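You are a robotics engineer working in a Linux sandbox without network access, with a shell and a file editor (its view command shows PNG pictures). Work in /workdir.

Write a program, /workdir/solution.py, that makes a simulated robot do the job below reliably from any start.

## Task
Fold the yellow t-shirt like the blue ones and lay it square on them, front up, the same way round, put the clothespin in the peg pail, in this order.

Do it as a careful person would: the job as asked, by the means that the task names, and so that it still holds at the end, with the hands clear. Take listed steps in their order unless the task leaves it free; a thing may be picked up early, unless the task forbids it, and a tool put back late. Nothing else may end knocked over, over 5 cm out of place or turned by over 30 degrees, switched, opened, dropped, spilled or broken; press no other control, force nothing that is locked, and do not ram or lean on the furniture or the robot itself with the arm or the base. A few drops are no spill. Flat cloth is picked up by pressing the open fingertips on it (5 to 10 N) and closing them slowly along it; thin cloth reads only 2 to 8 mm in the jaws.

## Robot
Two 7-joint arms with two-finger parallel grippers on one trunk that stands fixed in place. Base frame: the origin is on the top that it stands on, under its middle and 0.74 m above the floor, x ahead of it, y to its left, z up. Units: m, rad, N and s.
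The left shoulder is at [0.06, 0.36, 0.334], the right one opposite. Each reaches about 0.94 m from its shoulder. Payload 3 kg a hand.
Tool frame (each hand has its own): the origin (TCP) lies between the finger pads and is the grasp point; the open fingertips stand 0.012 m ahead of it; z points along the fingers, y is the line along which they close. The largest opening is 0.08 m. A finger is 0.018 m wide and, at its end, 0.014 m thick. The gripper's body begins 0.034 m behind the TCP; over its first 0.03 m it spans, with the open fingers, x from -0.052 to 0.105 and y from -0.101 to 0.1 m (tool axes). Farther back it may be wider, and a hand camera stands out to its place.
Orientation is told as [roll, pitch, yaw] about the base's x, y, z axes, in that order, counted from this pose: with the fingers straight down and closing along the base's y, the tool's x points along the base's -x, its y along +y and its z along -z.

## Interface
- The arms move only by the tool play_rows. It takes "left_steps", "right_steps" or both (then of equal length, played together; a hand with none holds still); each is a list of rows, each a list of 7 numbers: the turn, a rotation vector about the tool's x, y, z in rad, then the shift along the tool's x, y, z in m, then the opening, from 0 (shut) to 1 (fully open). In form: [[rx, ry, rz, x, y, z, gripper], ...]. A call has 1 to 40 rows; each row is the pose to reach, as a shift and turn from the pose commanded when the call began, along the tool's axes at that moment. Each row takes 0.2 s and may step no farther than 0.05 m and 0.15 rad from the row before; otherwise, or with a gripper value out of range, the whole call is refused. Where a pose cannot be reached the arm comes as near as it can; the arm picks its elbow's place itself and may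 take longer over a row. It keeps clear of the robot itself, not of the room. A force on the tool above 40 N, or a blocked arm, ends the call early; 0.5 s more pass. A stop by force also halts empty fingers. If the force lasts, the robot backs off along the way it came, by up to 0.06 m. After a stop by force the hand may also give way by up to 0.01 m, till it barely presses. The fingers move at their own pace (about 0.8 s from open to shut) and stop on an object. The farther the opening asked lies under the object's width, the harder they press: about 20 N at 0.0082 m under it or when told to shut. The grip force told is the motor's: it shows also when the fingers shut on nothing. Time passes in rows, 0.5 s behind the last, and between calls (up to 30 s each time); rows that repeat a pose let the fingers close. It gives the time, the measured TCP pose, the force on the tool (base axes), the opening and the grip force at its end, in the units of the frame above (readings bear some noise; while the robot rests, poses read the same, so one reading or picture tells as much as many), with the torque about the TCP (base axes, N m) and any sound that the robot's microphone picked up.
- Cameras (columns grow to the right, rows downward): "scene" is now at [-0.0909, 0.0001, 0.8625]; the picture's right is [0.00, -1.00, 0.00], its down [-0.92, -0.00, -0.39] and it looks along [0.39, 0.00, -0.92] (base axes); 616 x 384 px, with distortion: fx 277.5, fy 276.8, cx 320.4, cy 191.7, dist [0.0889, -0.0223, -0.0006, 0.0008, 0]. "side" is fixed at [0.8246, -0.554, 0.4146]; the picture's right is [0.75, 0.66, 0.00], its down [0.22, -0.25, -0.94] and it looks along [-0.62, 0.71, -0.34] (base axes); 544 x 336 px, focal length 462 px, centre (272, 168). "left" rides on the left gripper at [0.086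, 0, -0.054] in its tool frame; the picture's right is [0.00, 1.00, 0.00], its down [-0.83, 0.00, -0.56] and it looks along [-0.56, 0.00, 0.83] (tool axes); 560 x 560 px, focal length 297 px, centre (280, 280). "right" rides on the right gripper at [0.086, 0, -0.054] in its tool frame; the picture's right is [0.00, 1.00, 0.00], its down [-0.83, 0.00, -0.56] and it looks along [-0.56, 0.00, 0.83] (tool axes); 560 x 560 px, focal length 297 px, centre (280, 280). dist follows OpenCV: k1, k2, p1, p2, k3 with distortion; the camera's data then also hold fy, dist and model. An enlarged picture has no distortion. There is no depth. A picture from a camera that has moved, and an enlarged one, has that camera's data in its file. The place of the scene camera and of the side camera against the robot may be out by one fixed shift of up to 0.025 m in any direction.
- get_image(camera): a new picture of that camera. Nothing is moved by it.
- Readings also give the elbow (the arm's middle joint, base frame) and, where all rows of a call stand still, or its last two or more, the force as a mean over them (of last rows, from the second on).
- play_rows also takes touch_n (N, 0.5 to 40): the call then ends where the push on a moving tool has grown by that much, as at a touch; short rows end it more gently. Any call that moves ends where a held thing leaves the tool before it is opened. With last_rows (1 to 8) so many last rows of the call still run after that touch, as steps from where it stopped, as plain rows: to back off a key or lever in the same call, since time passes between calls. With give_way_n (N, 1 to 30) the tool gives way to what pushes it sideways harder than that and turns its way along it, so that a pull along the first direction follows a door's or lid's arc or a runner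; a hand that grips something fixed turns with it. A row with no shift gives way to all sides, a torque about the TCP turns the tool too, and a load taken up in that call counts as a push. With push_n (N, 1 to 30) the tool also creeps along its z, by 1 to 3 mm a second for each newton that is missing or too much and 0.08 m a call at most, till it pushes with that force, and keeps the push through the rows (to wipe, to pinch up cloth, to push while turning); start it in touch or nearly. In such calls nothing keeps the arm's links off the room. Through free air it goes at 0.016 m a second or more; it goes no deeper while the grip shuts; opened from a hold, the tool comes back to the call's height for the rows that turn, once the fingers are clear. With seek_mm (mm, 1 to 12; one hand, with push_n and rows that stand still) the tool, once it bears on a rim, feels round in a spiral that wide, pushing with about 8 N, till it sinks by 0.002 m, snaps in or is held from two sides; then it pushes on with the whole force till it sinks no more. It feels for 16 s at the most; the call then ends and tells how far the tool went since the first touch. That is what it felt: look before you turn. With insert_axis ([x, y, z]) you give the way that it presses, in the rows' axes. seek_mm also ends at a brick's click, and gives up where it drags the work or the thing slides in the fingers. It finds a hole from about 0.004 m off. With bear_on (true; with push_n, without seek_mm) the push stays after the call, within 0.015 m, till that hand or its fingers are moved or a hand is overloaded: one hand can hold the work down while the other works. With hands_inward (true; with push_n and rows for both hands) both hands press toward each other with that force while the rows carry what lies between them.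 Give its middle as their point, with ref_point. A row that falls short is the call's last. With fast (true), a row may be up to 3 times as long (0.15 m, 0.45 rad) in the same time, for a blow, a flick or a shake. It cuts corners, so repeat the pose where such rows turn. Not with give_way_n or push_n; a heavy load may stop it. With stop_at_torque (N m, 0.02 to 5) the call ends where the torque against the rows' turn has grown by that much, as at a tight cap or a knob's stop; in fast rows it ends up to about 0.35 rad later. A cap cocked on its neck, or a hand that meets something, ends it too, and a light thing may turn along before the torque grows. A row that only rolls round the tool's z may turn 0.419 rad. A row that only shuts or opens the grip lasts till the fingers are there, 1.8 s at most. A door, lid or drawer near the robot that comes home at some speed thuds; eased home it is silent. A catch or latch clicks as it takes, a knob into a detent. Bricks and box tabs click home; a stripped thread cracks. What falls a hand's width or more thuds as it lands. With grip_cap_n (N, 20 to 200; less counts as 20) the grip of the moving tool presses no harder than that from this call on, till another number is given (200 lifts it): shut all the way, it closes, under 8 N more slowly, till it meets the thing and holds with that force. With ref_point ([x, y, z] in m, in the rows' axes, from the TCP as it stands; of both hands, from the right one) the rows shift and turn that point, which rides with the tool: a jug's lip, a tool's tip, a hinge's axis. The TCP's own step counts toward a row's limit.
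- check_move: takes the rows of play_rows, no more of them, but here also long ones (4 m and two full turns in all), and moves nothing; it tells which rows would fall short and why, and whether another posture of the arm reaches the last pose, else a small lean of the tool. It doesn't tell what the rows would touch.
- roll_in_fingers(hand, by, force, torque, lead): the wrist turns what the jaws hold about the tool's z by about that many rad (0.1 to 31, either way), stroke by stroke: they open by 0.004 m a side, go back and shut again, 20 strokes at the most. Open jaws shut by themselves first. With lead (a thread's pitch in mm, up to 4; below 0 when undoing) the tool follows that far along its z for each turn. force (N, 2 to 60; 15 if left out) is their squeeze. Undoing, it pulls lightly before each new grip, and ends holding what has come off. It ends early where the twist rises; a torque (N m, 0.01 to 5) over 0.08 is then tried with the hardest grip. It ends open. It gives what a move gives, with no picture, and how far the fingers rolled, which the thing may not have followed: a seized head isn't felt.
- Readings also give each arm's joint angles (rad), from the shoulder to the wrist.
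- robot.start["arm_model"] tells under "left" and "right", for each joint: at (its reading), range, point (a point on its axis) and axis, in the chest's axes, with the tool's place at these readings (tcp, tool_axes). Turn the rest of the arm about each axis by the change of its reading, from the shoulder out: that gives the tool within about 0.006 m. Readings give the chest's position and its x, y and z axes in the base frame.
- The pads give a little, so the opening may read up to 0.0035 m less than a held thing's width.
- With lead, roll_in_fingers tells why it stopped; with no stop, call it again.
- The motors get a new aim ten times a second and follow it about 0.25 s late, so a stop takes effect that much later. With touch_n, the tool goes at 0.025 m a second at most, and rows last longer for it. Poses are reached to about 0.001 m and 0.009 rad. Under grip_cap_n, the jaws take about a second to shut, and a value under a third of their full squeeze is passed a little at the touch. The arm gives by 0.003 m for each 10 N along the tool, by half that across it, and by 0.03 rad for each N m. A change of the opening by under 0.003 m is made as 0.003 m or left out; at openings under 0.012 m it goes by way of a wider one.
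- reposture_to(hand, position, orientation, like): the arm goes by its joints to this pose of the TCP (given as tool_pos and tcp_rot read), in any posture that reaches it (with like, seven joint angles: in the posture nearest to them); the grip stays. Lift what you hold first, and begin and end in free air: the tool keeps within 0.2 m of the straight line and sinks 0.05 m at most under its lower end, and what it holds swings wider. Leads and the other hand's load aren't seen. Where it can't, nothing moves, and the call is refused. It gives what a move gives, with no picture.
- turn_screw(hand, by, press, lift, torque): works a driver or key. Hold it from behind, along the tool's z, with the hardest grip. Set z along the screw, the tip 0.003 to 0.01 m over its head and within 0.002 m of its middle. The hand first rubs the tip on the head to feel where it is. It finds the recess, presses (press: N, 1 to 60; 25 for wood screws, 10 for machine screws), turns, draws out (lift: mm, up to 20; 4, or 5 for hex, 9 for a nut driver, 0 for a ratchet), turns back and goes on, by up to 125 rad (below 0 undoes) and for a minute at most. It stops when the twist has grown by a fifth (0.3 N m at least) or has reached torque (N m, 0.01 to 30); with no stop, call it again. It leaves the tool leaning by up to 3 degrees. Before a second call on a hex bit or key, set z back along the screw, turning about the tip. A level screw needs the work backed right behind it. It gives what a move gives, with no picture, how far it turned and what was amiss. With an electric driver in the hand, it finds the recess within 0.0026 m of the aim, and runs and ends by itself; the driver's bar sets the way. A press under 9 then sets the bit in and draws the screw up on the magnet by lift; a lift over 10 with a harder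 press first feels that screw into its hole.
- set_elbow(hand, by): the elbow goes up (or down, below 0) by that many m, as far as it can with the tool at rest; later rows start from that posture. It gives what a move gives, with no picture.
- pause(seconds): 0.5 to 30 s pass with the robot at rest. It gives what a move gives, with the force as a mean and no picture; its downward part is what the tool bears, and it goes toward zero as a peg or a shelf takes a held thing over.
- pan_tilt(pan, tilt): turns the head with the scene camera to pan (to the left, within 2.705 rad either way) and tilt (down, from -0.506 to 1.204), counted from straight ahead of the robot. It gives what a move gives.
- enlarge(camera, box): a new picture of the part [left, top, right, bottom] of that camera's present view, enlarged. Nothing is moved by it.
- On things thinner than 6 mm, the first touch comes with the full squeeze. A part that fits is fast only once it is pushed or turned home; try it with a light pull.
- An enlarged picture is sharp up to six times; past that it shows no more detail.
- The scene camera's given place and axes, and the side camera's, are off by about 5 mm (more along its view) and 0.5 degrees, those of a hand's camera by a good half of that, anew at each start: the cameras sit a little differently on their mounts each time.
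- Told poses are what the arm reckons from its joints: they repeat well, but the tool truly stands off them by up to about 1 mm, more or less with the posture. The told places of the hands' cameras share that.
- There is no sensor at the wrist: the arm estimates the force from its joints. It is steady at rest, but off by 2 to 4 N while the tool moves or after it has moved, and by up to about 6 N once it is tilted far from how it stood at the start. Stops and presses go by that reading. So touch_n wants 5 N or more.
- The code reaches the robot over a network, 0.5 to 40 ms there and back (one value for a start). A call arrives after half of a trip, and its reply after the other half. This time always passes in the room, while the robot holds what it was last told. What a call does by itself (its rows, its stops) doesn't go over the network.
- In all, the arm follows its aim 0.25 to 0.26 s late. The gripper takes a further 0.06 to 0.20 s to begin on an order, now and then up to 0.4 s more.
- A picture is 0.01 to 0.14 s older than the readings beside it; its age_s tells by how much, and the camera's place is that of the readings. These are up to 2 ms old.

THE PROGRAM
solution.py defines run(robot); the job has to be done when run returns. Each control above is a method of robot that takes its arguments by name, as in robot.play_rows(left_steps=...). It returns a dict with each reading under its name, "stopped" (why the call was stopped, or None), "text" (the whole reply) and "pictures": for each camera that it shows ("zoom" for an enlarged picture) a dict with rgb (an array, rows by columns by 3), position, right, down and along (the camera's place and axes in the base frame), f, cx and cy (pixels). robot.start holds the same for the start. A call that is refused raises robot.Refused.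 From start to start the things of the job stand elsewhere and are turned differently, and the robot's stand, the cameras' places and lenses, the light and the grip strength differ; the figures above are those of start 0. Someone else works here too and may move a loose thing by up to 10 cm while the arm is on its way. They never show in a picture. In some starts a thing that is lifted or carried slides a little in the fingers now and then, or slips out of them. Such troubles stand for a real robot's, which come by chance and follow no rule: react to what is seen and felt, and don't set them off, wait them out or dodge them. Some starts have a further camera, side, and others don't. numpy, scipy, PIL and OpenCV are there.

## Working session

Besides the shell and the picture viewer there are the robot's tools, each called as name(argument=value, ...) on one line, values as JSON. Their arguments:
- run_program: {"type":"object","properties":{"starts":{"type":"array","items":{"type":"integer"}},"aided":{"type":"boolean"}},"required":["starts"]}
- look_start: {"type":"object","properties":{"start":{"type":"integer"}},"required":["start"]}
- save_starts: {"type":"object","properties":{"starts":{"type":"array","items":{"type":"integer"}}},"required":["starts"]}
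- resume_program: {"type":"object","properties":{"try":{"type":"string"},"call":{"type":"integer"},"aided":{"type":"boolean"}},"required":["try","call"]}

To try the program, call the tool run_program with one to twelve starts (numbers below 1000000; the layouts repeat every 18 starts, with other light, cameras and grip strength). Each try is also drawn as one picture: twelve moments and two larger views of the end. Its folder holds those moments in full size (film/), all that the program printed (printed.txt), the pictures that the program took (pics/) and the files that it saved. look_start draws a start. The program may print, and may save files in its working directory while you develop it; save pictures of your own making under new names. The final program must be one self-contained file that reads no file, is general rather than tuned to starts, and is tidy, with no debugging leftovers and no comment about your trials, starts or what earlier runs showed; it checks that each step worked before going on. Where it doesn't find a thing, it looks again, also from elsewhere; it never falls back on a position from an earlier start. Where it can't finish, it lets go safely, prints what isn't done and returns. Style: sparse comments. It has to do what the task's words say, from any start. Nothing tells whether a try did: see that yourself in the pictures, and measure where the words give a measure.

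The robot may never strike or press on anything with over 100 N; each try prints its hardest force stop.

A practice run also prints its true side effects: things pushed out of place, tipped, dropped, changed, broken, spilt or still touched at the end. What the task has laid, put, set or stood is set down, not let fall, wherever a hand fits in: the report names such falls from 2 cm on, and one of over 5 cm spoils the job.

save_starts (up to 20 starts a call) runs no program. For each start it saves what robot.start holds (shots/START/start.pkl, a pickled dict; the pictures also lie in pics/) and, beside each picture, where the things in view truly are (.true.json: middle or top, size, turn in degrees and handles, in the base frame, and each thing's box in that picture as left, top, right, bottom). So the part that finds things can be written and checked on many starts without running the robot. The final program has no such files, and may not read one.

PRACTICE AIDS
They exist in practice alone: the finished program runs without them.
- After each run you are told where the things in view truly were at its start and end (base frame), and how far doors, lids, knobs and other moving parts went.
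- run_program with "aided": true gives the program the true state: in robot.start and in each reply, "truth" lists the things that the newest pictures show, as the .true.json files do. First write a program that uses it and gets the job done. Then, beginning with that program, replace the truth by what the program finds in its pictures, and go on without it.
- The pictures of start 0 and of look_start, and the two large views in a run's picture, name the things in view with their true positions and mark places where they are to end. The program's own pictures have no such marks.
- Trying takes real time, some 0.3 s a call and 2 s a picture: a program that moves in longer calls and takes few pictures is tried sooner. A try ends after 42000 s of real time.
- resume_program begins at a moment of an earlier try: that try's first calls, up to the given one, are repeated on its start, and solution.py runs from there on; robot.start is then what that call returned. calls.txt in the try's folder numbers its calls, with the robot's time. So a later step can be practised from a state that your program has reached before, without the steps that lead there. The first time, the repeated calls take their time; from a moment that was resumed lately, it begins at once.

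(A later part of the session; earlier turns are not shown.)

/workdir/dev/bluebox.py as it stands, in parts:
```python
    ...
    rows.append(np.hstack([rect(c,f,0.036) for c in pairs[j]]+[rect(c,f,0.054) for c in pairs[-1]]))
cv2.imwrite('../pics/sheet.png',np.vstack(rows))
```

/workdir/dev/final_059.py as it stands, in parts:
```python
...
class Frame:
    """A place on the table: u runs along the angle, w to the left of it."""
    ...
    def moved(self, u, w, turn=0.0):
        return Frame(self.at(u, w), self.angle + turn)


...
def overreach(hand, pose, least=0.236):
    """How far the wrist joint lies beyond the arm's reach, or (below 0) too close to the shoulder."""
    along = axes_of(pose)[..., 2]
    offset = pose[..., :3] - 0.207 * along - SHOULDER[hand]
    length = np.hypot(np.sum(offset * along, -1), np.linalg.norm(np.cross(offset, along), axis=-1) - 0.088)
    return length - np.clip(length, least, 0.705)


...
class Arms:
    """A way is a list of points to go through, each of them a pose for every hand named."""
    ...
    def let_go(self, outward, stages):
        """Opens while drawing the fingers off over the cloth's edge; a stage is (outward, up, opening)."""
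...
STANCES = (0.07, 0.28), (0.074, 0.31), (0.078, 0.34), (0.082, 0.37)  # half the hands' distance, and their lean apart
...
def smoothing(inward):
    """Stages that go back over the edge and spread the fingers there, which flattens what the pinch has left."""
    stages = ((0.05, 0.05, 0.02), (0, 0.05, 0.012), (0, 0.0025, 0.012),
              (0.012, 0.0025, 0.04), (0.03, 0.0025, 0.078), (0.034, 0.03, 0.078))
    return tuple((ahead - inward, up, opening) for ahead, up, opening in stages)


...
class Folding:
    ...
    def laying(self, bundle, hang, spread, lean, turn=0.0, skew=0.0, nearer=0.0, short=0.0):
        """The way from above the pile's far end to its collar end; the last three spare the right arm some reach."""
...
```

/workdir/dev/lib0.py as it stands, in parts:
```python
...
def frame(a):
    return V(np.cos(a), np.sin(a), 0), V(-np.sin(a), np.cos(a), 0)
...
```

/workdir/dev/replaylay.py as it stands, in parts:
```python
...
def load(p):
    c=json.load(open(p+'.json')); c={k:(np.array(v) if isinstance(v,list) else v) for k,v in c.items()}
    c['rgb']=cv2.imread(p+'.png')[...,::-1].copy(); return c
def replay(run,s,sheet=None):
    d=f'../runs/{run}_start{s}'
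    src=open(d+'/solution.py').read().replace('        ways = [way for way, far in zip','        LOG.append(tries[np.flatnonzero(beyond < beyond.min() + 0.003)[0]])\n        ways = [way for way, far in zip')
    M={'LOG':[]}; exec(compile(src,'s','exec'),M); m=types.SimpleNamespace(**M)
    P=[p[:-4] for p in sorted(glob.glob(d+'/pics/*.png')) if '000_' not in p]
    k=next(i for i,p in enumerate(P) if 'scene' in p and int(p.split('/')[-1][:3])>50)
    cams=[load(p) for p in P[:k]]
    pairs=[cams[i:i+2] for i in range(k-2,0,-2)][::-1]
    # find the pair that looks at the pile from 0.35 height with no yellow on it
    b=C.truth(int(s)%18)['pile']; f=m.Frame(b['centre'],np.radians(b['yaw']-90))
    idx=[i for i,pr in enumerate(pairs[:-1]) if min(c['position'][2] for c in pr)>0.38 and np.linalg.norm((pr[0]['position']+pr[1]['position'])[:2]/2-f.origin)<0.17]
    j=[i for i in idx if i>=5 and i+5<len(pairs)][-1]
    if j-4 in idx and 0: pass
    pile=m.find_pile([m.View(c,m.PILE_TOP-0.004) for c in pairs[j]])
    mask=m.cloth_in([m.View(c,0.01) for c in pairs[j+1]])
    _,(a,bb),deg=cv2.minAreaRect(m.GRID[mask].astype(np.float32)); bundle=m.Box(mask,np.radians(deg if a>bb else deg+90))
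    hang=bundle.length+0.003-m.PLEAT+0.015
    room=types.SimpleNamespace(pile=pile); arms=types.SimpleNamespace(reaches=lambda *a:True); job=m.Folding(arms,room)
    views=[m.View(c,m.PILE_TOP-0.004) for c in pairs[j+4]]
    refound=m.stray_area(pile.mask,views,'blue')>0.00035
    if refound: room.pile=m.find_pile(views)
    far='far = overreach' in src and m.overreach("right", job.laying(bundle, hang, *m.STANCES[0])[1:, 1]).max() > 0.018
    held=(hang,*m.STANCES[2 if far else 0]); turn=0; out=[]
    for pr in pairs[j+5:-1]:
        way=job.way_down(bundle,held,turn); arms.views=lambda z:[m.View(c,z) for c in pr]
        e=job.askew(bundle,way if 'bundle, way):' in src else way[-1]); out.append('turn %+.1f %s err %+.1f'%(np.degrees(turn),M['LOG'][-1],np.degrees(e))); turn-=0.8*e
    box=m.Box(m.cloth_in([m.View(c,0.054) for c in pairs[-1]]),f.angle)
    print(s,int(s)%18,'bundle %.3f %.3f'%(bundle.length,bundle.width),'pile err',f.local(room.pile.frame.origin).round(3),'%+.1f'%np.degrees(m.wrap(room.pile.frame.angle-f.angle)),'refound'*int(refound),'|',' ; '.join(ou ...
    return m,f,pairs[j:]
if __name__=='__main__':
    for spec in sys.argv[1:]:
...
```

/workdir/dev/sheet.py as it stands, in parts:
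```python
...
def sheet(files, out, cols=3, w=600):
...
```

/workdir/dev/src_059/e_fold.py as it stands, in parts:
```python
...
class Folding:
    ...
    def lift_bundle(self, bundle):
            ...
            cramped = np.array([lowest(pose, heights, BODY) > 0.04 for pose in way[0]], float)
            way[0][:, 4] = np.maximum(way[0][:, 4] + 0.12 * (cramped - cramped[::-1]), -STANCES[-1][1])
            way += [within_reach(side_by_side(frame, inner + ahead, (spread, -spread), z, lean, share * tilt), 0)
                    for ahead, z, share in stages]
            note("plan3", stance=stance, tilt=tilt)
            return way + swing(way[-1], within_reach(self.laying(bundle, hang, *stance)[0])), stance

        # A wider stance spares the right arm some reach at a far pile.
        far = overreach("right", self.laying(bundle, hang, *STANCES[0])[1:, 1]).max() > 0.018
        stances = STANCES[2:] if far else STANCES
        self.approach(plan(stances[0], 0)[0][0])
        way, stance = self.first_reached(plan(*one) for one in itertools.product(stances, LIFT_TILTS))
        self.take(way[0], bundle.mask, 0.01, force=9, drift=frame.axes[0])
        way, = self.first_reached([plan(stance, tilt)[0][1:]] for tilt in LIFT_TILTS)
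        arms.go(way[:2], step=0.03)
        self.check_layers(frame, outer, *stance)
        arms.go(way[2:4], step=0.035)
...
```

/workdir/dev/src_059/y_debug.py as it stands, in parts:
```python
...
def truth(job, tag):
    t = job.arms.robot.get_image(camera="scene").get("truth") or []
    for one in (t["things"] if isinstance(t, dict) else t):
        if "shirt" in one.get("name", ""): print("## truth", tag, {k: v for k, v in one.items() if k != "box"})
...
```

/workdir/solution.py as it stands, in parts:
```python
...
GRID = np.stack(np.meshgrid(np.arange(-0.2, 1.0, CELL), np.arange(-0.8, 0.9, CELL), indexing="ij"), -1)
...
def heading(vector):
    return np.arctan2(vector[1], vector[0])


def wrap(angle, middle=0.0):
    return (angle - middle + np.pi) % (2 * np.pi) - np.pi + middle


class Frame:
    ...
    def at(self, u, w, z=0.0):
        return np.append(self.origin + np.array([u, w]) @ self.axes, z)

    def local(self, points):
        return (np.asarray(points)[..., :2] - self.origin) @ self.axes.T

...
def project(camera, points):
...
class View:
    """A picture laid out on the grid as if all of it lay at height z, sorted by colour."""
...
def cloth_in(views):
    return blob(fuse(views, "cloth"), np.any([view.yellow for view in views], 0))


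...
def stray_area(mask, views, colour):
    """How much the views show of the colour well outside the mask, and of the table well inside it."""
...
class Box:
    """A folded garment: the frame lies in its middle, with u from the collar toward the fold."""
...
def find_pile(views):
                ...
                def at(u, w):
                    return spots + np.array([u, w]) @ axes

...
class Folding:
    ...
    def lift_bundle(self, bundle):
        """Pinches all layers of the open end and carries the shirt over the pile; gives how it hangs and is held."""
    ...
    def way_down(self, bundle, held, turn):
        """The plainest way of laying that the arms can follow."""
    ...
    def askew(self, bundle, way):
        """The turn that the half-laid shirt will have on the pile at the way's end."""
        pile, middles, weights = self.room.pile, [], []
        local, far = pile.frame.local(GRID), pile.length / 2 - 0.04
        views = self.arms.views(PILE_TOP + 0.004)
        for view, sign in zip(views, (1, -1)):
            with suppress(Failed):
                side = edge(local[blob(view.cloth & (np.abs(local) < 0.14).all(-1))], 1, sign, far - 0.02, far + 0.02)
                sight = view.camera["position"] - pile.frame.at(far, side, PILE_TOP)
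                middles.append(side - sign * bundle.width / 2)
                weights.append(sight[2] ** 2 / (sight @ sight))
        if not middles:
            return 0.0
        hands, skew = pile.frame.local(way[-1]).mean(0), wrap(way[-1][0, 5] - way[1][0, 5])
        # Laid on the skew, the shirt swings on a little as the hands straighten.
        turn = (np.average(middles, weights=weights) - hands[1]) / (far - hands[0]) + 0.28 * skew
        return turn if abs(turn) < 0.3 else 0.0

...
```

```bash
cd /workdir/dev; python - <<'EOF'
import types, numpy as np, cam as C
M={}; exec(compile(open('final_059.py').read(),'s','exec'),M); m=types.SimpleNamespace(**M)
for L in range(18):
    b=C.truth(L)['pile']; f=m.Frame(b['centre'],np.radians(b['yaw']-90)).moved(0.002,-0.003)
    job=m.Folding(types.SimpleNamespace(reaches=lambda *a:True),types.SimpleNamespace(pile=types.SimpleNamespace(frame=f)))
    bundle=types.SimpleNamespace(length=0.217,width=0.18); hang=0.217+0.003-m.PLEAT+0.015
    out=[]
    for st in (m.STANCES[0],m.STANCES[2],m.STANCES[3]):
        w=job.laying(bundle,hang,*st); o=m.overreach('right',w[1:,1])
        A=m.Arms.__new__(m.Arms); A.poses=lambda:w[-1]; A.reaches=lambda w:True; R=[]; A.go=lambda w,**k:R.append(np.array(w))
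        A.let_go(-f.axes[0],m.OPEN_BUNDLE+m.smoothing(0.022))
        out.append('%s rel %.0f'%((1000*o).round().astype(int),1000*m.overreach('right',R[0][1,1])))
    print(L,b['centre'][:2],b['yaw'],' | '.join(out))
EOF
```

```text
0 [0.488, 0.245] 86.0 [0 0 0 0 0] rel 0 | [0 0 0 0 0] rel 0 | [0 0 0 0 0] rel 0
1 [0.485, 0.231] 102.0 [0 0 0 0 0] rel 0 | [0 0 0 0 0] rel 0 | [0 0 0 0 0] rel 0
2 [0.659, 0.339] 59.0 [0 0 0 0 0] rel 0 | [0 0 0 0 0] rel 0 | [0 0 0 0 0] rel 0
3 [0.515, 0.28] 81.0 [0 0 0 0 0] rel 0 | [0 0 0 0 0] rel 0 | [0 0 0 0 0] rel 0
4 [0.493, 0.416] 99.0 [0 0 0 0 0] rel 0 | [0 0 0 0 0] rel 0 | [0 0 0 0 0] rel 0
5 [0.496, 0.315] 76.0 [0 0 0 0 0] rel 0 | [0 0 0 0 0] rel 0 | [0 0 0 0 0] rel 0
6 [0.445, 0.286] 90.0 [0 0 0 0 0] rel 0 | [0 0 0 0 0] rel 0 | [0 0 0 0 0] rel 0
7 [0.703, 0.369] 57.0 [15  6  0  1  5] rel 2 | [7 0 0 0 0] rel 0 | [4 0 0 0 0] rel 0
8 [0.48, 0.317] 62.0 [0 0 0 0 0] rel 0 | [0 0 0 0 0] rel 0 | [0 0 0 0 0] rel 0
9 [0.502, 0.29] 100.0 [0 0 0 0 0] rel 0 | [0 0 0 0 0] rel 0 | [0 0 0 0 0] rel 0
10 [0.605, 0.413] 30.0 [ 0  0  0  3 17] rel 25 | [ 0  0  0  0 10] rel 18 | [0 0 0 0 7] rel 15
11 [0.683, 0.401] 67.0 [43 30 14  9 10] rel 4 | [36 23  7  1  3] rel 0 | [32 19  3  0  0] rel 0
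12 [0.49, 0.344] 79.0 [0 0 0 0 0] rel 0 | [0 0 0 0 0] rel 0 | [0 0 0 0 0] rel 0
13 [0.674, 0.318] 29.0 [0 0 0 0 0] rel 0 | [0 0 0 0 0] rel 0 | [0 0 0 0 0] rel 0
14 [0.488, 0.251] 93.0 [0 0 0 0 0] rel 0 | [0 0 0 0 0] rel 0 | [0 0 0 0 0] rel 0
15 [0.67, 0.3] 40.0 [0 0 0 0 0] rel 0 | [0 0 0 0 0] rel 0 | [0 0 0 0 0] rel 0
16 [0.707, 0.327] 53.0 [0 0 0 0 0] rel 0 | [0 0 0 0 0] rel 0 | [0 0 0 0 0] rel 0
17 [0.491, 0.221] 100.0 [0 0 0 0 0] rel 0 | [0 0 0 0 0] rel 0 | [0 0 0 0 0] rel 0
```

```bash
cd /workdir/dev; sed -i 's/\[1:, 1\]).max() > 0.018/[1:, 1]).max() > 0.011/' src/e_fold.py; python final.py; diff final_059.py ../solution.py; cp ../solution.py final_060.py; cp -r src src_060
```

```text
1301 lines
937c937
<         far = overreach("right", self.laying(bundle, hang, *STANCES[0])[1:, 1]).max() > 0.018
---
>         far = overreach("right", self.laying(bundle, hang, *STANCES[0])[1:, 1]).max() > 0.011
```

run_program(starts=[238,240,241,242,243,245,253,259,262,263,280,298])

```text
start 238: the program ran to its end; ended at 264 s after 144 calls; force stops 0; side effects: none; picture: runs/060_start238/film.png
truly, at the start (base frame, m): small yellow t-shirt middle [0.395, -0.056, 0.002], its own corners (two of the hem, then the upper outer ends) [[0.628, -0.221, 0.002], [0.625, 0.112, 0.002], [0.279, 0.195, 0.003], [0.282, -0.309, 0.003]], the middle of its top edge [0.192, -0.057, 0.002], 100% lying open; clothespin middle [0.031, 0.178, 0.005], turned -93.0 degrees; peg pail middle [0.252, 0.304, 0.043], turned 170.0 degrees; small folded blue t-shirt middle [0.493, 0.417, 0.031], turned 99.0 degrees; small folded blue t-shirt middle [0.482, 0.405, 0.01], turned 96.0 degrees
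truly, at the end (base frame, m): small yellow t-shirt middle [0.498, 0.416, 0.054], its own corners (two of the hem, then the upper outer ends) [[0.414, 0.362, 0.048], [0.404, 0.426, 0.05], [0.483, 0.344, 0.054], [0.483, 0.451, 0.05]], the middle of its top edge [0.394, 0.396, 0.043], 26% lying open; clothespin middle [0.258, 0.3, 0.009], turned 150.0 degrees; peg pail middle [0.252, 0.304, 0.043], turned 170.0 degrees; small folded blue t-shirt middle [0.493, 0.417, 0.031], turned 99.0 degrees; small folded blue t-shirt middle [0.482, 0.405, 0.01], turned 96.0 degrees
done: the shirt lies square on the pile
put away: a move was stopped: stopped in row 10 (right hand): the held thing left the tool; the commanded pose is now the measured one
done: the clothespin is in the pail

start 240: the program ran to its end; ended at 215 s after 119 calls; force stops 0; side effects: none; picture: runs/060_start240/film.png
truly, at the start (base frame, m): small yellow t-shirt middle [0.39, -0.174, 0.002], its own corners (two of the hem, then the upper outer ends) [[0.599, -0.368, 0.002], [0.64, -0.038, 0.002], [0.307, 0.09, 0.003], [0.245, -0.41, 0.003]], the middle of its top edge [0.189, -0.149, 0.002], 100% lying open; clothespin middle [0.171, 0.106, 0.005], turned -157.0 degrees; peg pail middle [0.197, 0.24, 0.043], turned 158.0 degrees; small folded blue t-shirt middle [0.445, 0.286, 0.031], turned 90.0 degrees; small folded blue t-shirt middle [0.435, 0.283, 0.01], turned 88.0 degrees
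truly, at the end (base frame, m): small yellow t-shirt middle [0.453, 0.281, 0.055], its own corners (two of the hem, then the upper outer ends) [[0.366, 0.259, 0.063], [0.37, 0.302, 0.047], [0.425, 0.212, 0.059], [0.437, 0.312, 0.05]], the middle of its top edge [0.355, 0.277, 0.043], 24% lying open; clothespin middle [0.195, 0.234, 0.009], turned -61.0 degrees; peg pail middle [0.197, 0.24, 0.043], turned 158.0 degrees; small folded blue t-shirt middle [0.445, 0.286, 0.031], turned 90.0 degrees; small folded blue t-shirt middle [0.435, 0.283, 0.01], turned 88.0 degrees
done: the shirt lies square on the pile
done: the clothespin is in the pail

start 241: the program ran to its end; ended at 198 s after 116 calls; force stops 0; side effects: none; picture: runs/060_start241/film.png
truly, at the start (base frame, m): small yellow t-shirt middle [0.339, 0.109, 0.002], its own corners (two of the hem, then the upper outer ends) [[0.408, -0.168, 0.002], [0.623, 0.086, 0.002], [0.414, 0.375, 0.003], [0.089, -0.01, 0.003]], the middle of its top edge [0.184, 0.24, 0.002], 100% lying open; clothespin middle [0.219, 0.595, 0.005], turned 127.0 degrees; peg pail middle [0.41, 0.525, 0.043], turned -109.0 degrees; small folded blue t-shirt middle [0.703, 0.369, 0.031], turned 57.0 degrees; small folded blue t-shirt middle [0.687, 0.368, 0.01], turned 54.0 degrees
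truly, at the end (base frame, m): small yellow t-shirt middle [0.699, 0.366, 0.055], its own corners (two of the hem, then the upper outer ends) [[0.628, 0.39, 0.051], [0.643, 0.409, 0.052], [0.657, 0.343, 0.051], [0.702, 0.442, 0.055]], the middle of its top edge [0.637, 0.417, 0.044], 24% lying open; clothespin middle [0.385, 0.589, 0.009], turned 30.0 degrees; peg pail middle [0.385, 0.587, 0.043], turned -109.0 degrees; small folded blue t-shirt middle [0.703, 0.369, 0.031], turned 57.0 degrees; small folded blue t-shirt middle [0.687, 0.368, 0.01], turned 54.0 degrees
done: the shirt lies square on the pile
done: the clothespin is in the pail

start 242: the program ran to its end; ended at 209 s after 122 calls; force stops 0; side effects: none; picture: runs/060_start242/film.png
truly, at the start (base frame, m): small yellow t-shirt middle [0.385, -0.174, 0.002], its own corners (two of the hem, then the upper outer ends) [[0.623, -0.331, 0.002], [0.609, 0.002, 0.002], [0.26, 0.073, 0.003], [0.281, -0.431, 0.003]], the middle of its top edge [0.182, -0.183, 0.002], 100% lying open; clothespin middle [0.126, 0.07, 0.005], turned -74.0 degrees; peg pail middle [0.231, 0.306, 0.043], turned -82.0 degrees; small folded blue t-shirt middle [0.48, 0.317, 0.031], turned 62.0 degrees; small folded blue t-shirt middle [0.471, 0.313, 0.01], turned 59.0 degrees
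truly, at the end (base frame, m): small yellow t-shirt middle [0.489, 0.31, 0.056], its own corners (two of the hem, then the upper outer ends) [[0.388, 0.328, 0.057], [0.413, 0.376, 0.047], [0.437, 0.269, 0.057], [0.493, 0.29, 0.05]], the middle of its top edge [0.397, 0.354, 0.052], 25% lying open; clothespin middle [0.236, 0.304, 0.009], turned -27.0 degrees; peg pail middle [0.231, 0.306, 0.043], turned -82.0 degrees; small folded blue t-shirt middle [0.48, 0.317, 0.031], turned 62.0 degrees; small folded blue t-shirt middle [0.471, 0.313, 0.01], turned 59.0 degrees
done: the shirt lies square on the pile
done: the clothespin is in the pail

start 243: the program ran to its end; ended at 211 s after 119 calls; force stops 0; side effects: none; picture: runs/060_start243/film.png
truly, at the start (base frame, m): small yellow t-shirt middle [0.354, -0.138, 0.002], its own corners (two of the hem, then the upper outer ends) [[0.59, -0.299, 0.002], [0.581, 0.034, 0.002], [0.233, 0.111, 0.003], [0.246, -0.393, 0.003]], the middle of its top edge [0.151, -0.144, 0.002], 100% lying open; clothespin middle [0.152, 0.052, 0.005], turned 74.0 degrees; peg pail middle [0.195, 0.238, 0.043], turned -44.0 degrees; small folded blue t-shirt middle [0.502, 0.29, 0.031], turned 100.0 degrees; small folded blue t-shirt middle [0.491, 0.278, 0.01], turned 98.0 degrees
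truly, at the end (base frame, m): small yellow t-shirt middle [0.51, 0.287, 0.055], its own corners (two of the hem, then the upper outer ends) [[0.418, 0.243, 0.054], [0.412, 0.284, 0.049], [0.495, 0.216, 0.055], [0.514, 0.312, 0.054]], the middle of its top edge [0.41, 0.271, 0.046], 25% lying open; clothespin middle [0.207, 0.24, 0.01], turned 121.0 degrees; peg pail middle [0.195, 0.238, 0.043], turned -44.0 degrees; small folded blue t-shirt middle [0.502, 0.29, 0.031], turned 100.0 degrees; small folded blue t-shirt middle [0.491, 0.278, 0.01], turned 98.0 degrees
done: the shirt lies square on the pile
done: the clothespin is in the pail

start 245: the program ran to its end; ended at 213 s after 117 calls; force stops 0; side effects: none; picture: runs/060_start245/film.png
truly, at the start (base frame, m): small yellow t-shirt middle [0.317, 0.119, 0.002], its own corners (two of the hem, then the upper outer ends) [[0.393, -0.156, 0.002], [0.602, 0.103, 0.002], [0.387, 0.387, 0.003], [0.07, -0.006, 0.003]], the middle of its top edge [0.16, 0.246, 0.002], 100% lying open; clothespin middle [0.28, 0.48, 0.005], turned 73.0 degrees; peg pail middle [0.493, 0.562, 0.043], turned 46.0 degrees; small folded blue t-shirt middle [0.683, 0.401, 0.031], turned 67.0 degrees; small folded blue t-shirt middle [0.672, 0.401, 0.01], turned 64.0 degrees
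truly, at the end (base frame, m): small yellow t-shirt middle [0.697, 0.395, 0.056], its own corners (two of the hem, then the upper outer ends) [[0.598, 0.405, 0.045], [0.621, 0.441, 0.055], [0.721, 0.427, 0.057], [0.695, 0.467, 0.063]], the middle of its top edge [0.608, 0.436, 0.043], 25% lying open; clothespin middle [0.49, 0.579, 0.009], turned 6.0 degrees; peg pail middle [0.493, 0.562, 0.043], turned 46.0 degrees; small folded blue t-shirt middle [0.683, 0.401, 0.031], turned 67.0 degrees; small folded blue t-shirt middle [0.672, 0.401, 0.01], turned 64.0 degrees
done: the shirt lies square on the pile
done: the clothespin is in the pail

start 253: the program ran to its end; ended at 190 s after 114 calls; force stops 0; side effects: none; picture: runs/060_start253/film.png
truly, at the start (base frame, m): small yellow t-shirt middle [0.376, -0.198, 0.002], its own corners (two of the hem, then the upper outer ends) [[0.607, -0.365, 0.002], [0.608, -0.032, 0.002], [0.262, 0.055, 0.003], [0.261, -0.45, 0.003]], the middle of its top edge [0.173, -0.197, 0.002], 100% lying open; clothespin middle [0.085, 0.127, 0.005], turned -64.0 degrees; peg pail middle [0.218, 0.263, 0.043], turned -6.0 degrees; small folded blue t-shirt middle [0.485, 0.231, 0.031], turned 102.0 degrees; small folded blue t-shirt middle [0.475, 0.219, 0.01], turned 99.0 degrees
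truly, at the end (base frame, m): small yellow t-shirt middle [0.495, 0.228, 0.056], its own corners (two of the hem, then the upper outer ends) [[0.402, 0.199, 0.045], [0.398, 0.223, 0.043], [0.481, 0.167, 0.057], [0.507, 0.262, 0.05]], the middle of its top edge [0.393, 0.21, 0.051], 23% lying open; clothespin middle [0.215, 0.267, 0.009], turned -60.0 degrees; peg pail middle [0.218, 0.263, 0.043], turned -6.0 degrees; small folded blue t-shirt middle [0.485, 0.231, 0.031], turned 102.0 degrees; small folded blue t-shirt middle [0.475, 0.219, 0.01], turned 99.0 degrees
done: the shirt lies square on the pile
done: the clothespin is in the pail

start 259: the program ran to its end; ended at 218 s after 120 calls; force stops 0; side effects: none; picture: runs/060_start259/film.png
truly, at the start (base frame, m): small yellow t-shirt middle [0.339, 0.109, 0.002], its own corners (two of the hem, then the upper outer ends) [[0.408, -0.168, 0.002], [0.623, 0.086, 0.002], [0.414, 0.375, 0.003], [0.089, -0.01, 0.003]], the middle of its top edge [0.184, 0.24, 0.002], 100% lying open; clothespin middle [0.219, 0.595, 0.005], turned 127.0 degrees; peg pail middle [0.41, 0.525, 0.043], turned -109.0 degrees; small folded blue t-shirt middle [0.703, 0.369, 0.031], turned 57.0 degrees; small folded blue t-shirt middle [0.687, 0.368, 0.01], turned 54.0 degrees
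truly, at the end (base frame, m): small yellow t-shirt middle [0.703, 0.368, 0.056], its own corners (two of the hem, then the upper outer ends) [[0.608, 0.405, 0.049], [0.633, 0.434, 0.052], [0.724, 0.39, 0.05], [0.708, 0.437, 0.055]], the middle of its top edge [0.623, 0.429, 0.048], 24% lying open; clothespin middle [0.412, 0.514, 0.01], turned 28.0 degrees; peg pail middle [0.41, 0.525, 0.043], turned -109.0 degrees; small folded blue t-shirt middle [0.703, 0.369, 0.031], turned 57.0 degrees; small folded blue t-shirt middle [0.687, 0.368, 0.01], turned 54.0 degrees
done: the shirt lies square on the pile
done: the clothespin is in the pail

start 262: the program ran to its end; ended at 223 s after 125 calls; force stops 0; side effects: none; picture: runs/060_start262/film.png
truly, at the start (base frame, m): small yellow t-shirt middle [0.339, 0.105, 0.002], its own corners (two of the hem, then the upper outer ends) [[0.385, -0.177, 0.002], [0.621, 0.058, 0.002], [0.437, 0.364, 0.003], [0.08, 0.008, 0.003]], the middle of its top edge [0.196, 0.248, 0.002], 100% lying open; clothespin middle [0.298, 0.483, 0.005], turned -27.0 degrees; peg pail middle [0.406, 0.596, 0.043], turned 78.0 degrees
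truly, at the end (base frame, m): small yellow t-shirt middle [0.606, 0.404, 0.056], its own corners (two of the hem, then the upper outer ends) [[0.537, 0.48, 0.046], [0.573, 0.495, 0.055], [0.621, 0.414, 0.051], [0.651, 0.447, 0.056]], the middle of its top edge [0.558, 0.492, 0.05], 24% lying open; clothespin middle [0.407, 0.597, 0.009], turned 30.0 degrees; peg pail middle [0.406, 0.596, 0.043], turned 78.0 degrees; small folded blue t-shirt middle [0.605, 0.415, 0.031], turned 30.0 degrees; small folded blue t-shirt middle [0.598, 0.421, 0.01], turned 27.0 degrees
done: the shirt lies square on the pile
done: the clothespin is in the pail

start 263: the program ran to its end; ended at 207 s after 120 calls; force stops 0; side effects: none; picture: runs/060_start263/film.png
truly, at the start (base frame, m): small yellow t-shirt middle [0.317, 0.119, 0.002], its own corners (two of the hem, then the upper outer ends) [[0.393, -0.156, 0.002], [0.602, 0.103, 0.002], [0.387, 0.387, 0.003], [0.07, -0.006, 0.003]], the middle of its top edge [0.16, 0.246, 0.002], 100% lying open; clothespin middle [0.28, 0.48, 0.005], turned 73.0 degrees; peg pail middle [0.493, 0.562, 0.043], turned 46.0 degrees; small folded blue t-shirt middle [0.683, 0.401, 0.031], turned 67.0 degrees; small folded blue t-shirt middle [0.672, 0.401, 0.01], turned 64.0 degrees
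truly, at the end (base frame, m): small yellow t-shirt middle [0.686, 0.384, 0.055], its own corners (two of the hem, then the upper outer ends) [[0.58, 0.432, 0.052], [0.593, 0.446, 0.055], [0.66, 0.342, 0.05], [0.724, 0.449, 0.058]], the middle of its top edge [0.605, 0.443, 0.062], 24% lying open; clothespin middle [0.503, 0.55, 0.009], turned 26.0 degrees; peg pail middle [0.493, 0.562, 0.043], turned 46.0 degrees; small folded blue t-shirt middle [0.683, 0.401, 0.031], turned 67.0 degrees; small folded blue t-shirt middle [0.672, 0.401, 0.01], turned 64.0 degrees
not done: squaring the shirt on the pile
done: the clothespin is in the pail

start 280: the program ran to its end; ended at 213 s after 120 calls; force stops 0; side effects: none; picture: runs/060_start280/film.png
truly, at the start (base frame, m): small yellow t-shirt middle [0.339, 0.105, 0.002], its own corners (two of the hem, then the upper outer ends) [[0.385, -0.177, 0.002], [0.621, 0.058, 0.002], [0.437, 0.364, 0.003], [0.08, 0.008, 0.003]], the middle of its top edge [0.196, 0.248, 0.002], 100% lying open; clothespin middle [0.298, 0.483, 0.005], turned -27.0 degrees; peg pail middle [0.406, 0.596, 0.043], turned 78.0 degrees; small folded blue t-shirt middle [0.604, 0.413, 0.031], turned 30.0 degrees; small folded blue t-shirt middle [0.598, 0.42, 0.01], turned 28.0 degrees
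truly, at the end (base frame, m): small yellow t-shirt middle [0.609, 0.401, 0.055], its own corners (two of the hem, then the upper outer ends) [[0.545, 0.479, 0.049], [0.597, 0.497, 0.061], [0.57, 0.401, 0.05], [0.656, 0.449, 0.064]], the middle of its top edge [0.56, 0.487, 0.049], 26% lying open; clothespin middle [0.408, 0.602, 0.01], turned 45.0 degrees; peg pail middle [0.406, 0.596, 0.043], turned 78.0 degrees; small folded blue t-shirt middle [0.604, 0.413, 0.031], turned 30.0 degrees; small folded blue t-shirt middle [0.598, 0.42, 0.01], turned 28.0 degrees
done: the shirt lies square on the pile
done: the clothespin is in the pail

start 298: the program ran to its end; ended at 213 s after 117 calls; force stops 0; side effects: none; picture: runs/060_start298/film.png
truly, at the start (base frame, m): small yellow t-shirt middle [0.339, 0.105, 0.002], its own corners (two of the hem, then the upper outer ends) [[0.385, -0.177, 0.002], [0.621, 0.058, 0.002], [0.437, 0.364, 0.003], [0.08, 0.008, 0.003]], the middle of its top edge [0.196, 0.248, 0.002], 100% lying open; clothespin middle [0.298, 0.483, 0.005], turned -27.0 degrees; peg pail middle [0.406, 0.596, 0.043], turned 78.0 degrees
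truly, at the end (base frame, m): small yellow t-shirt middle [0.604, 0.408, 0.055], its own corners (two of the hem, then the upper outer ends) [[0.535, 0.487, 0.047], [0.573, 0.496, 0.06], [0.562, 0.4, 0.056], [0.647, 0.466, 0.06]], the middle of its top edge [0.555, 0.496, 0.063], 24% lying open; clothespin middle [0.399, 0.595, 0.009], turned 34.0 degrees; peg pail middle [0.406, 0.596, 0.043], turned 78.0 degrees; small folded blue t-shirt middle [0.604, 0.413, 0.031], turned 30.0 degrees; small folded blue t-shirt middle [0.598, 0.42, 0.01], turned 28.0 degrees
done: the shirt lies square on the pile
done: the clothespin is in the pail
```

```bash
cd /workdir/dev; python endcheck.py 060; python replaylay.py 060:241,259,245,263,262,280,298 | cut -c1-250; python verify.py 060 238 240 241 242 243 245 253 259 262 263 280 298
```

```text
060_start238 off 0.011 out 0.011 own 0.005 gap 0.009 fill 0.98 xor 0.0035 turn -1.5
060_start240 off 0.006 out 0.010 own 0.007 gap 0.012 fill 0.98 xor 0.0025 turn -0.6
060_start241 off 0.008 out 0.018 own 0.011 gap 0.008 fill 0.99 xor 0.0025 turn -0.9
060_start242 off 0.012 out 0.004 own 0.005 gap 0.018 fill 0.97 xor 0.0044 turn -0.4
060_start243 off 0.003 out 0.009 own 0.009 gap 0.008 fill 0.99 xor 0.0037 turn -0.6
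060_start245 off 0.012 out 0.009 own 0.008 gap 0.020 fill 0.97 xor 0.0040 turn +3.4
060_start253 off 0.009 out 0.009 own 0.009 gap 0.013 fill 0.99 xor 0.0033 turn -1.8
060_start259 off 0.011 out 0.016 own 0.006 gap 0.012 fill 0.98 xor 0.0030 turn -1.2
060_start262 off 0.008 out 0.007 own 0.008 gap 0.012 fill 0.98 xor 0.0059 turn -1.2
060_start263 off 0.032 out 0.015 own 0.006 gap 0.022 fill 0.99 xor 0.0090 turn -9.6
060_start280 off 0.008 out 0.006 own 0.003 gap 0.010 fill 0.97 xor 0.0060 turn -2.4
060_start298 off 0.012 out 0.005 own 0.008 gap 0.011 fill 0.99 xor 0.0051 turn -1.2
241 7 bundle 0.224 0.173 pile err [ 0.002 -0.009] -0.2  | turn +0.0 (0.1, 0, 0) err -1.1 | final [-0.004 -0.009] -1.1 size 0.209 0.176
259 7 bundle 0.210 0.177 pile err [ 0.002 -0.005] -0.3  | turn +0.0 (0.1, 0.004, 0) err -3.5 ; turn +2.8 (0.1, 0.004, 0) err +1.9 | final [-0.006  0.   ] -1.5 size 0.210 0.178
245 11 bundle 0.214 0.179 pile err [ 0.003 -0.005] -0.2  | turn +0.0 (0.2, 0, 0) err -2.1 ; turn +1.7 (0.3, 0, 0) err -2.1 | final [ 0.009 -0.003] +3.1 size 0.213 0.182
263 11 bundle 0.213 0.173 pile err [0.004 0.002] -0.5  | turn +0.0 (0.2, 0.008, 0) err -5.5 ; turn +4.4 (0.3, 0.008, 0) err -0.7 | final [ 0.005 -0.006] -10.1 size 0.213 0.178
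262 10 bundle 0.214 0.182 pile err [ 0.001 -0.005] -0.2  | turn +0.0 (0, 0.012, 0.008) err +0.9 ; turn -0.7 (0, 0.012, 0.008) err +4.4 | final [ 0.004 -0.003] -1.4 size 0.203 0.185
280 10 bundle 0.214 0.187 pile err [ 0.001 -0.002] -0.4  | turn +0.0 (0, 0.008, 0.008) err +2.0 | final [ 0.004 -0.001] -2.8 size 0.212 0.188
298 10 bundle 0.214 0.181 pile err [ 0.001 -0.004] +0.5  | turn +0.0 (0, 0.012, 0.008) err +4.2 | final [-0.004 -0.001] -0.7 size 0.208 0.180
238 size diff -0.013 -0.007 edges collar -0.004 fold -0.009 sides -0.005 -0.003 turn -1.8 out 0.003
240 size diff -0.020 -0.011 edges collar -0.007 fold -0.013 sides -0.009 -0.002 turn -0.5 out 0.005
241 size diff -0.020 -0.013 edges collar -0.006 fold -0.014 sides -0.015 +0.003 turn -1.1 out 0.007
242 size diff -0.015 -0.013 edges collar -0.012 fold -0.003 sides -0.006 -0.007 turn -0.4 out -0.002
243 size diff -0.022 -0.009 edges collar -0.011 fold -0.011 sides -0.010 +0.001 turn -0.6 out 0.004
245 size diff -0.016 -0.007 edges collar -0.016 fold +0.001 sides -0.007 +0.000 turn +3.1 out 0.005
253 size diff -0.017 -0.016 edges collar -0.011 fold -0.006 sides -0.013 -0.003 turn -3.1 out 0.009
259 size diff -0.019 -0.011 edges collar -0.003 fold -0.016 sides -0.005 -0.006 turn -1.5 out 0.004
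262 size diff -0.026 -0.004 edges collar -0.016 fold -0.009 sides -0.005 +0.002 turn -1.4 out 0.011
263 size diff -0.016 -0.011 edges collar -0.013 fold -0.003 sides -0.011 +0.000 turn -10.1 out 0.015
280 size diff -0.017 -0.001 edges collar -0.013 fold -0.004 sides -0.002 +0.000 turn -2.8 out 0.007
298 size diff -0.021 -0.009 edges collar -0.007 fold -0.014 sides -0.006 -0.004 turn -0.7 out 0.005
```

View /workdir/pics/sheet.png

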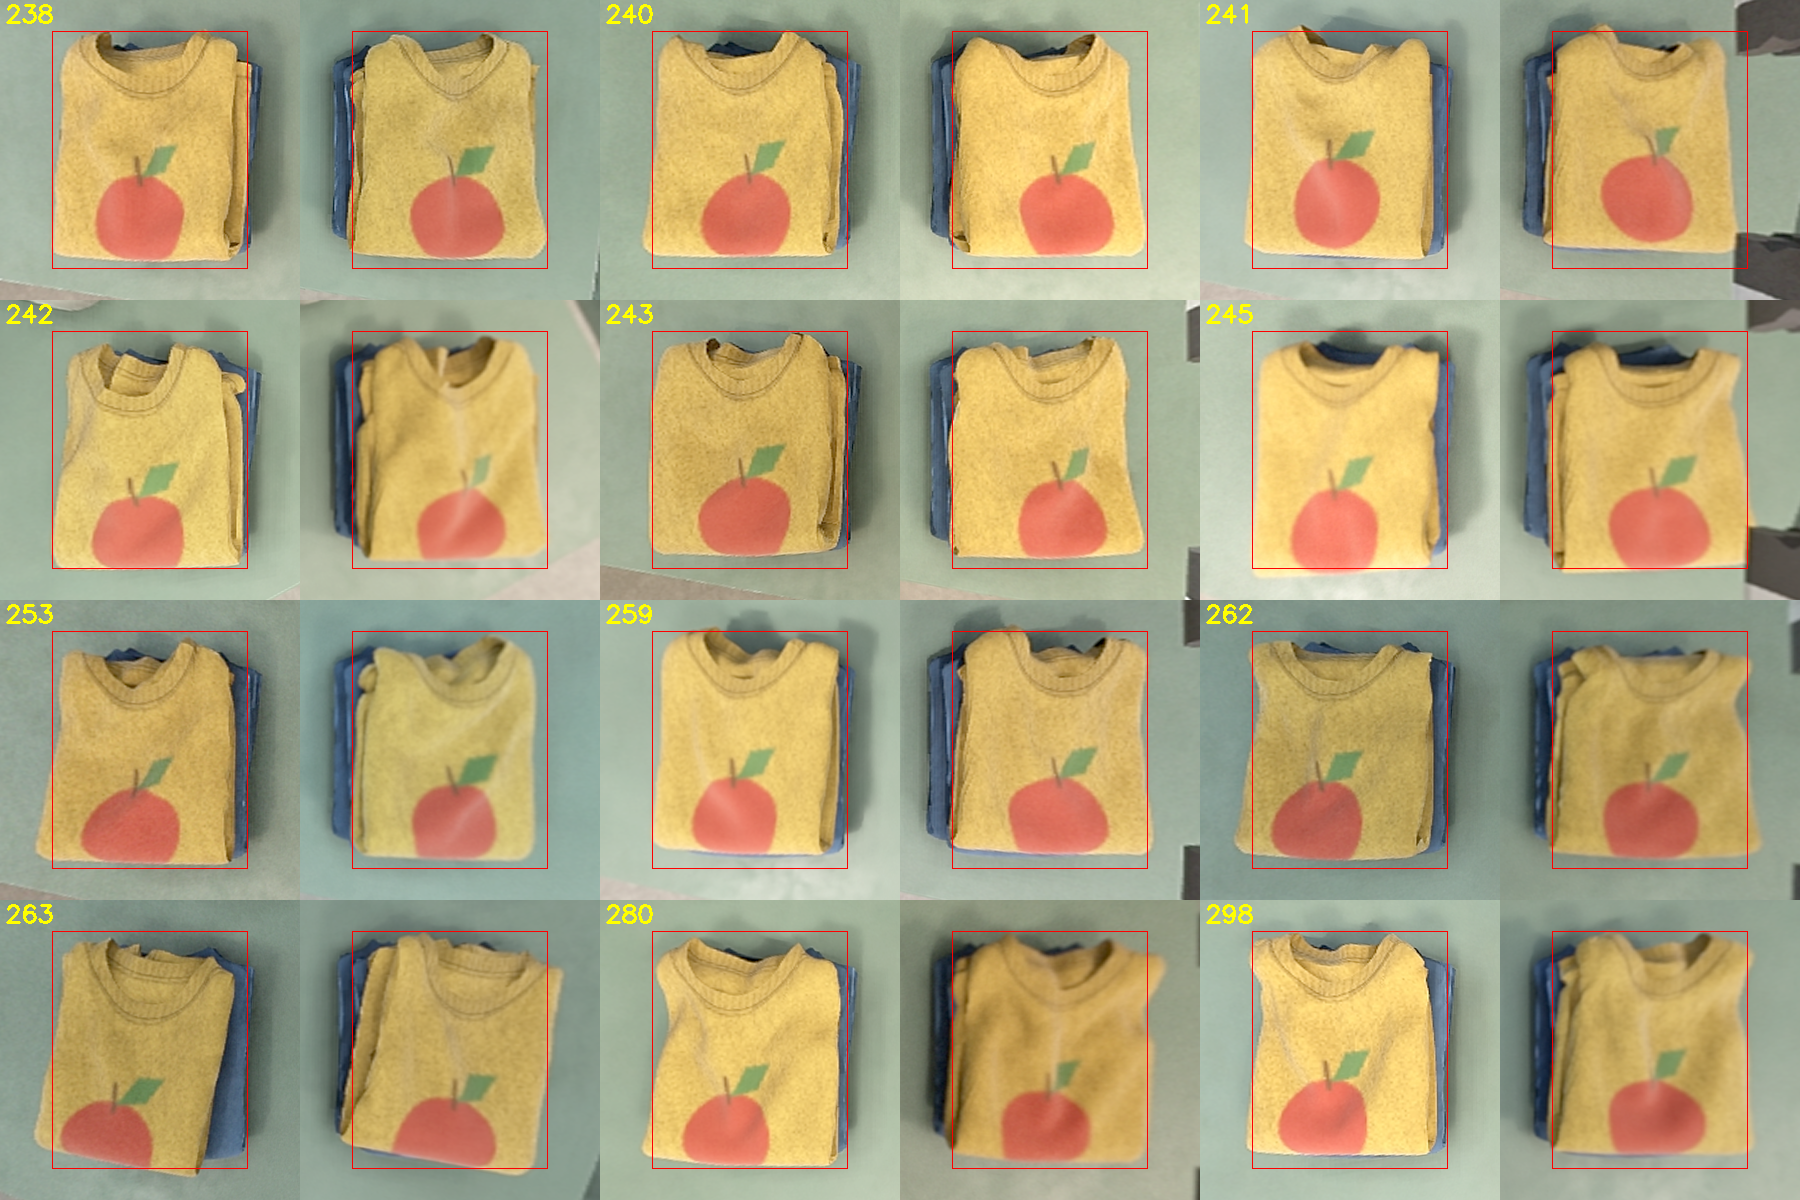

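```bash
cd /workdir/dev; cat > relay.py <<'EOF'
import sys, glob, types, json, numpy as np, cv2, cam as C
from replaylay import load
def tcp(c):
    r,d,a=c['right'],c['down'],c['along']
    x=-0.829*d-0.559*a; z=-0.559*d+0.829*a
    return c['position']-0.086*x+0.054*z, r
def replay(run,s):
    d=f'../runs/{run}_start{s}'
    src=open(d+'/solution.py').read().replace('        ways = [way for way, far in zip','        LOG.append(tries[np.flatnonzero(beyond < beyond.min() + 0.003)[0]])\n        ways = [way for way, far in zip').replace("        if not middles:","        MID.append((middles,weights))\n        if not middles:")
    M={'LOG':[],'MID':[]}; exec(compile(src,'s','exec'),M); m=types.SimpleNamespace(**M)
    P=[p[:-4] for p in sorted(glob.glob(d+'/pics/*.png')) if '000_' not in p]
    k=next(i for i,p in enumerate(P) if 'scene' in p and int(p.split('/')[-1][:3])>50)
    cams=[load(p) for p in P[:k]]
    pairs=[cams[i:i+2] for i in range(k-2,0,-2)][::-1]
    b=C.truth(int(s)%18)['pile']; f=m.Frame(b['centre'],np.radians(b['yaw']-90))
    idx=[i for i,pr in enumerate(pairs[:-1]) if min(c['position'][2] for c in pr)>0.38 and np.linalg.norm((pr[0]['position']+pr[1]['position'])[:2]/2-f.origin)<0.17]
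    j=[i for i in idx if i>=5 and i+5<len(pairs)][-1]
    pile=m.find_pile([m.View(c,m.PILE_TOP-0.004) for c in pairs[j]])
    mask=m.cloth_in([m.View(c,0.01) for c in pairs[j+1]])
    l,r=(c['position'] for c in pairs[j+2])
    bundle=m.Box(mask,m.heading(l-r)-np.pi/2)
    arms=types.SimpleNamespace(reaches=lambda *a:True,go=lambda way,**k:None)
    room=types.SimpleNamespace(pile=pile,heights=lambda:np.zeros(m.GRID.shape[:2]))
    job=m.Folding(arms,room); job.approach=lambda p:None; job.take=lambda p,*a,**k:None; job.check_layers=lambda *a:None
    held=job.lift_bundle(bundle); turn=0; out=[]
    views=[m.View(c,m.PILE_TOP-0.004) for c in pairs[j+4]]
    refound=m.stray_area(pile.mask,views,'blue')>0.00035
    if refound: room.pile=m.find_pile(views)
    for pr in pairs[j+5:-1]:
        way=job.way_down(bundle,held,turn); arms.views=lambda z:[m.View(c,z) for c in pr]; e=job.askew(bundle,way)
        miss=max(np.linalg.norm(tcp(c)[0]-p[:3]) for c,p in zip(pr,way[3]))
        out.append('turn %+.1f %s mid %s w %s err %+.1f miss %.0f'%(np.degrees(turn),M['LOG'][-1],(1000*np.array(M['MID'][-1][0])).round(),np.round(M['MID'][-1][1],2),np.degrees(e),1000*miss)); turn-=0.8*e
    box=m.Box(m.cloth_in([m.View(c,0.054) for c in pairs[-1]]),f.angle); g=room.pile.frame
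    print(s,'L%d'%(int(s)%18),'stance',held[1],'pile err',(1000*f.local(g.origin)).round(),'refound'*int(refound),'|',' ; '.join(out),'| hands w %.0f'%(1000*g.local(way[-1]).mean(0)[1]),'final',(1000*g.local(box.frame.origin)).round(),'%+.1f'%np.degrees(m.wrap(box.frame.angle-g.angle)))
    return m,g,pairs[j+4:]
if __name__=='__main__':
    rows=[]
    for spec in sys.argv[1:]:
        run,ss=spec.split(':')
        for s in ss.split(','):
            m,g,pairs=replay(run,s); T=[]
            for pr in pairs[:-1][-3:]:
                for c in pr:
                    im=c['rgb'][...,::-1].copy()
                    q=m.project(c,np.array([g.at(a*0.106,b*0.093,0.046) for a,b in ((1,1),(1,-1),(-1,-1),(-1,1))]))
                    if q.min()>-9: cv2.polylines(im,[q.astype(np.int32)],True,(0,0,255),1)
                    T.append(cv2.resize(im[:480],(300,257),interpolation=cv2.INTER_AREA))
            T+=[T[0]*0]*(6-len(T)); im=np.hstack(T); cv2.putText(im,s,(5,22),0,0.8,(0,255,255),2); rows.append(im)
    cv2.imwrite('../pics/sheet.png',np.vstack(rows))
EOF
python relay.py 060:263,245,259,241 052:227 048:209
```

```text
263 L11 stance 0.078 pile err [4. 2.]  | turn +0.0 (0.2, 0.008, 0) mid [-29. -14.] w [0.63 0.38] err -5.5 miss 2 ; turn +4.4 (0.3, 0.008, 0) mid [-23.  -4.] w [0.68 0.34] err -0.7 miss 2 | hands w -4 final [ 1. -7.] -9.6
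245 L11 stance 0.078 pile err [ 3. -5.]  | turn +0.0 (0.2, 0, 0) mid [-13.  -0.] w [0.69 0.37] err -2.2 miss 2 ; turn +1.7 (0.3, 0, 0) mid [-17.  -1.] w [0.72 0.37] err -2.1 miss 2 | hands w 3 final [6. 2.] +3.4
259 L7 stance 0.078 pile err [ 2. -5.]  | turn +0.0 (0, 0.004, 0) mid [-15.  -8.] w [0.53 0.49] err -5.3 miss 2 ; turn +4.2 (0.1, 0, 0) mid [-4.  5.] w [0.6  0.45] err -0.1 miss 2 | hands w 3 final [-9.  5.] -1.2
241 L7 stance 0.07 pile err [ 2. -9.]  | turn +0.0 (0.1, 0, 0) mid [-4. -1.] w [0.71 0.5 ] err -1.3 miss 1 | hands w 3 final [-7. -0.] -1.0
227 L11 stance 0.078 pile err [ 1. -2.]  | turn +0.0 (0.2, 0.004, 0) mid [-11.  -3.] w [0.73 0.4 ] err -0.1 miss 2 | hands w -1 final [-3. -1.] +1.1
209 L11 stance 0.078 pile err [-1. -9.]  | turn +0.0 (0.2, 0, 0) mid [-14.  -5.] w [0.71 0.43] err -2.9 miss 5 ; turn +2.3 (0.2, 0.004, 0) mid [-12.  -4.] w [0.69 0.44] err -0.3 miss 4 | hands w -1 final [-2. -3.] +2.0
```

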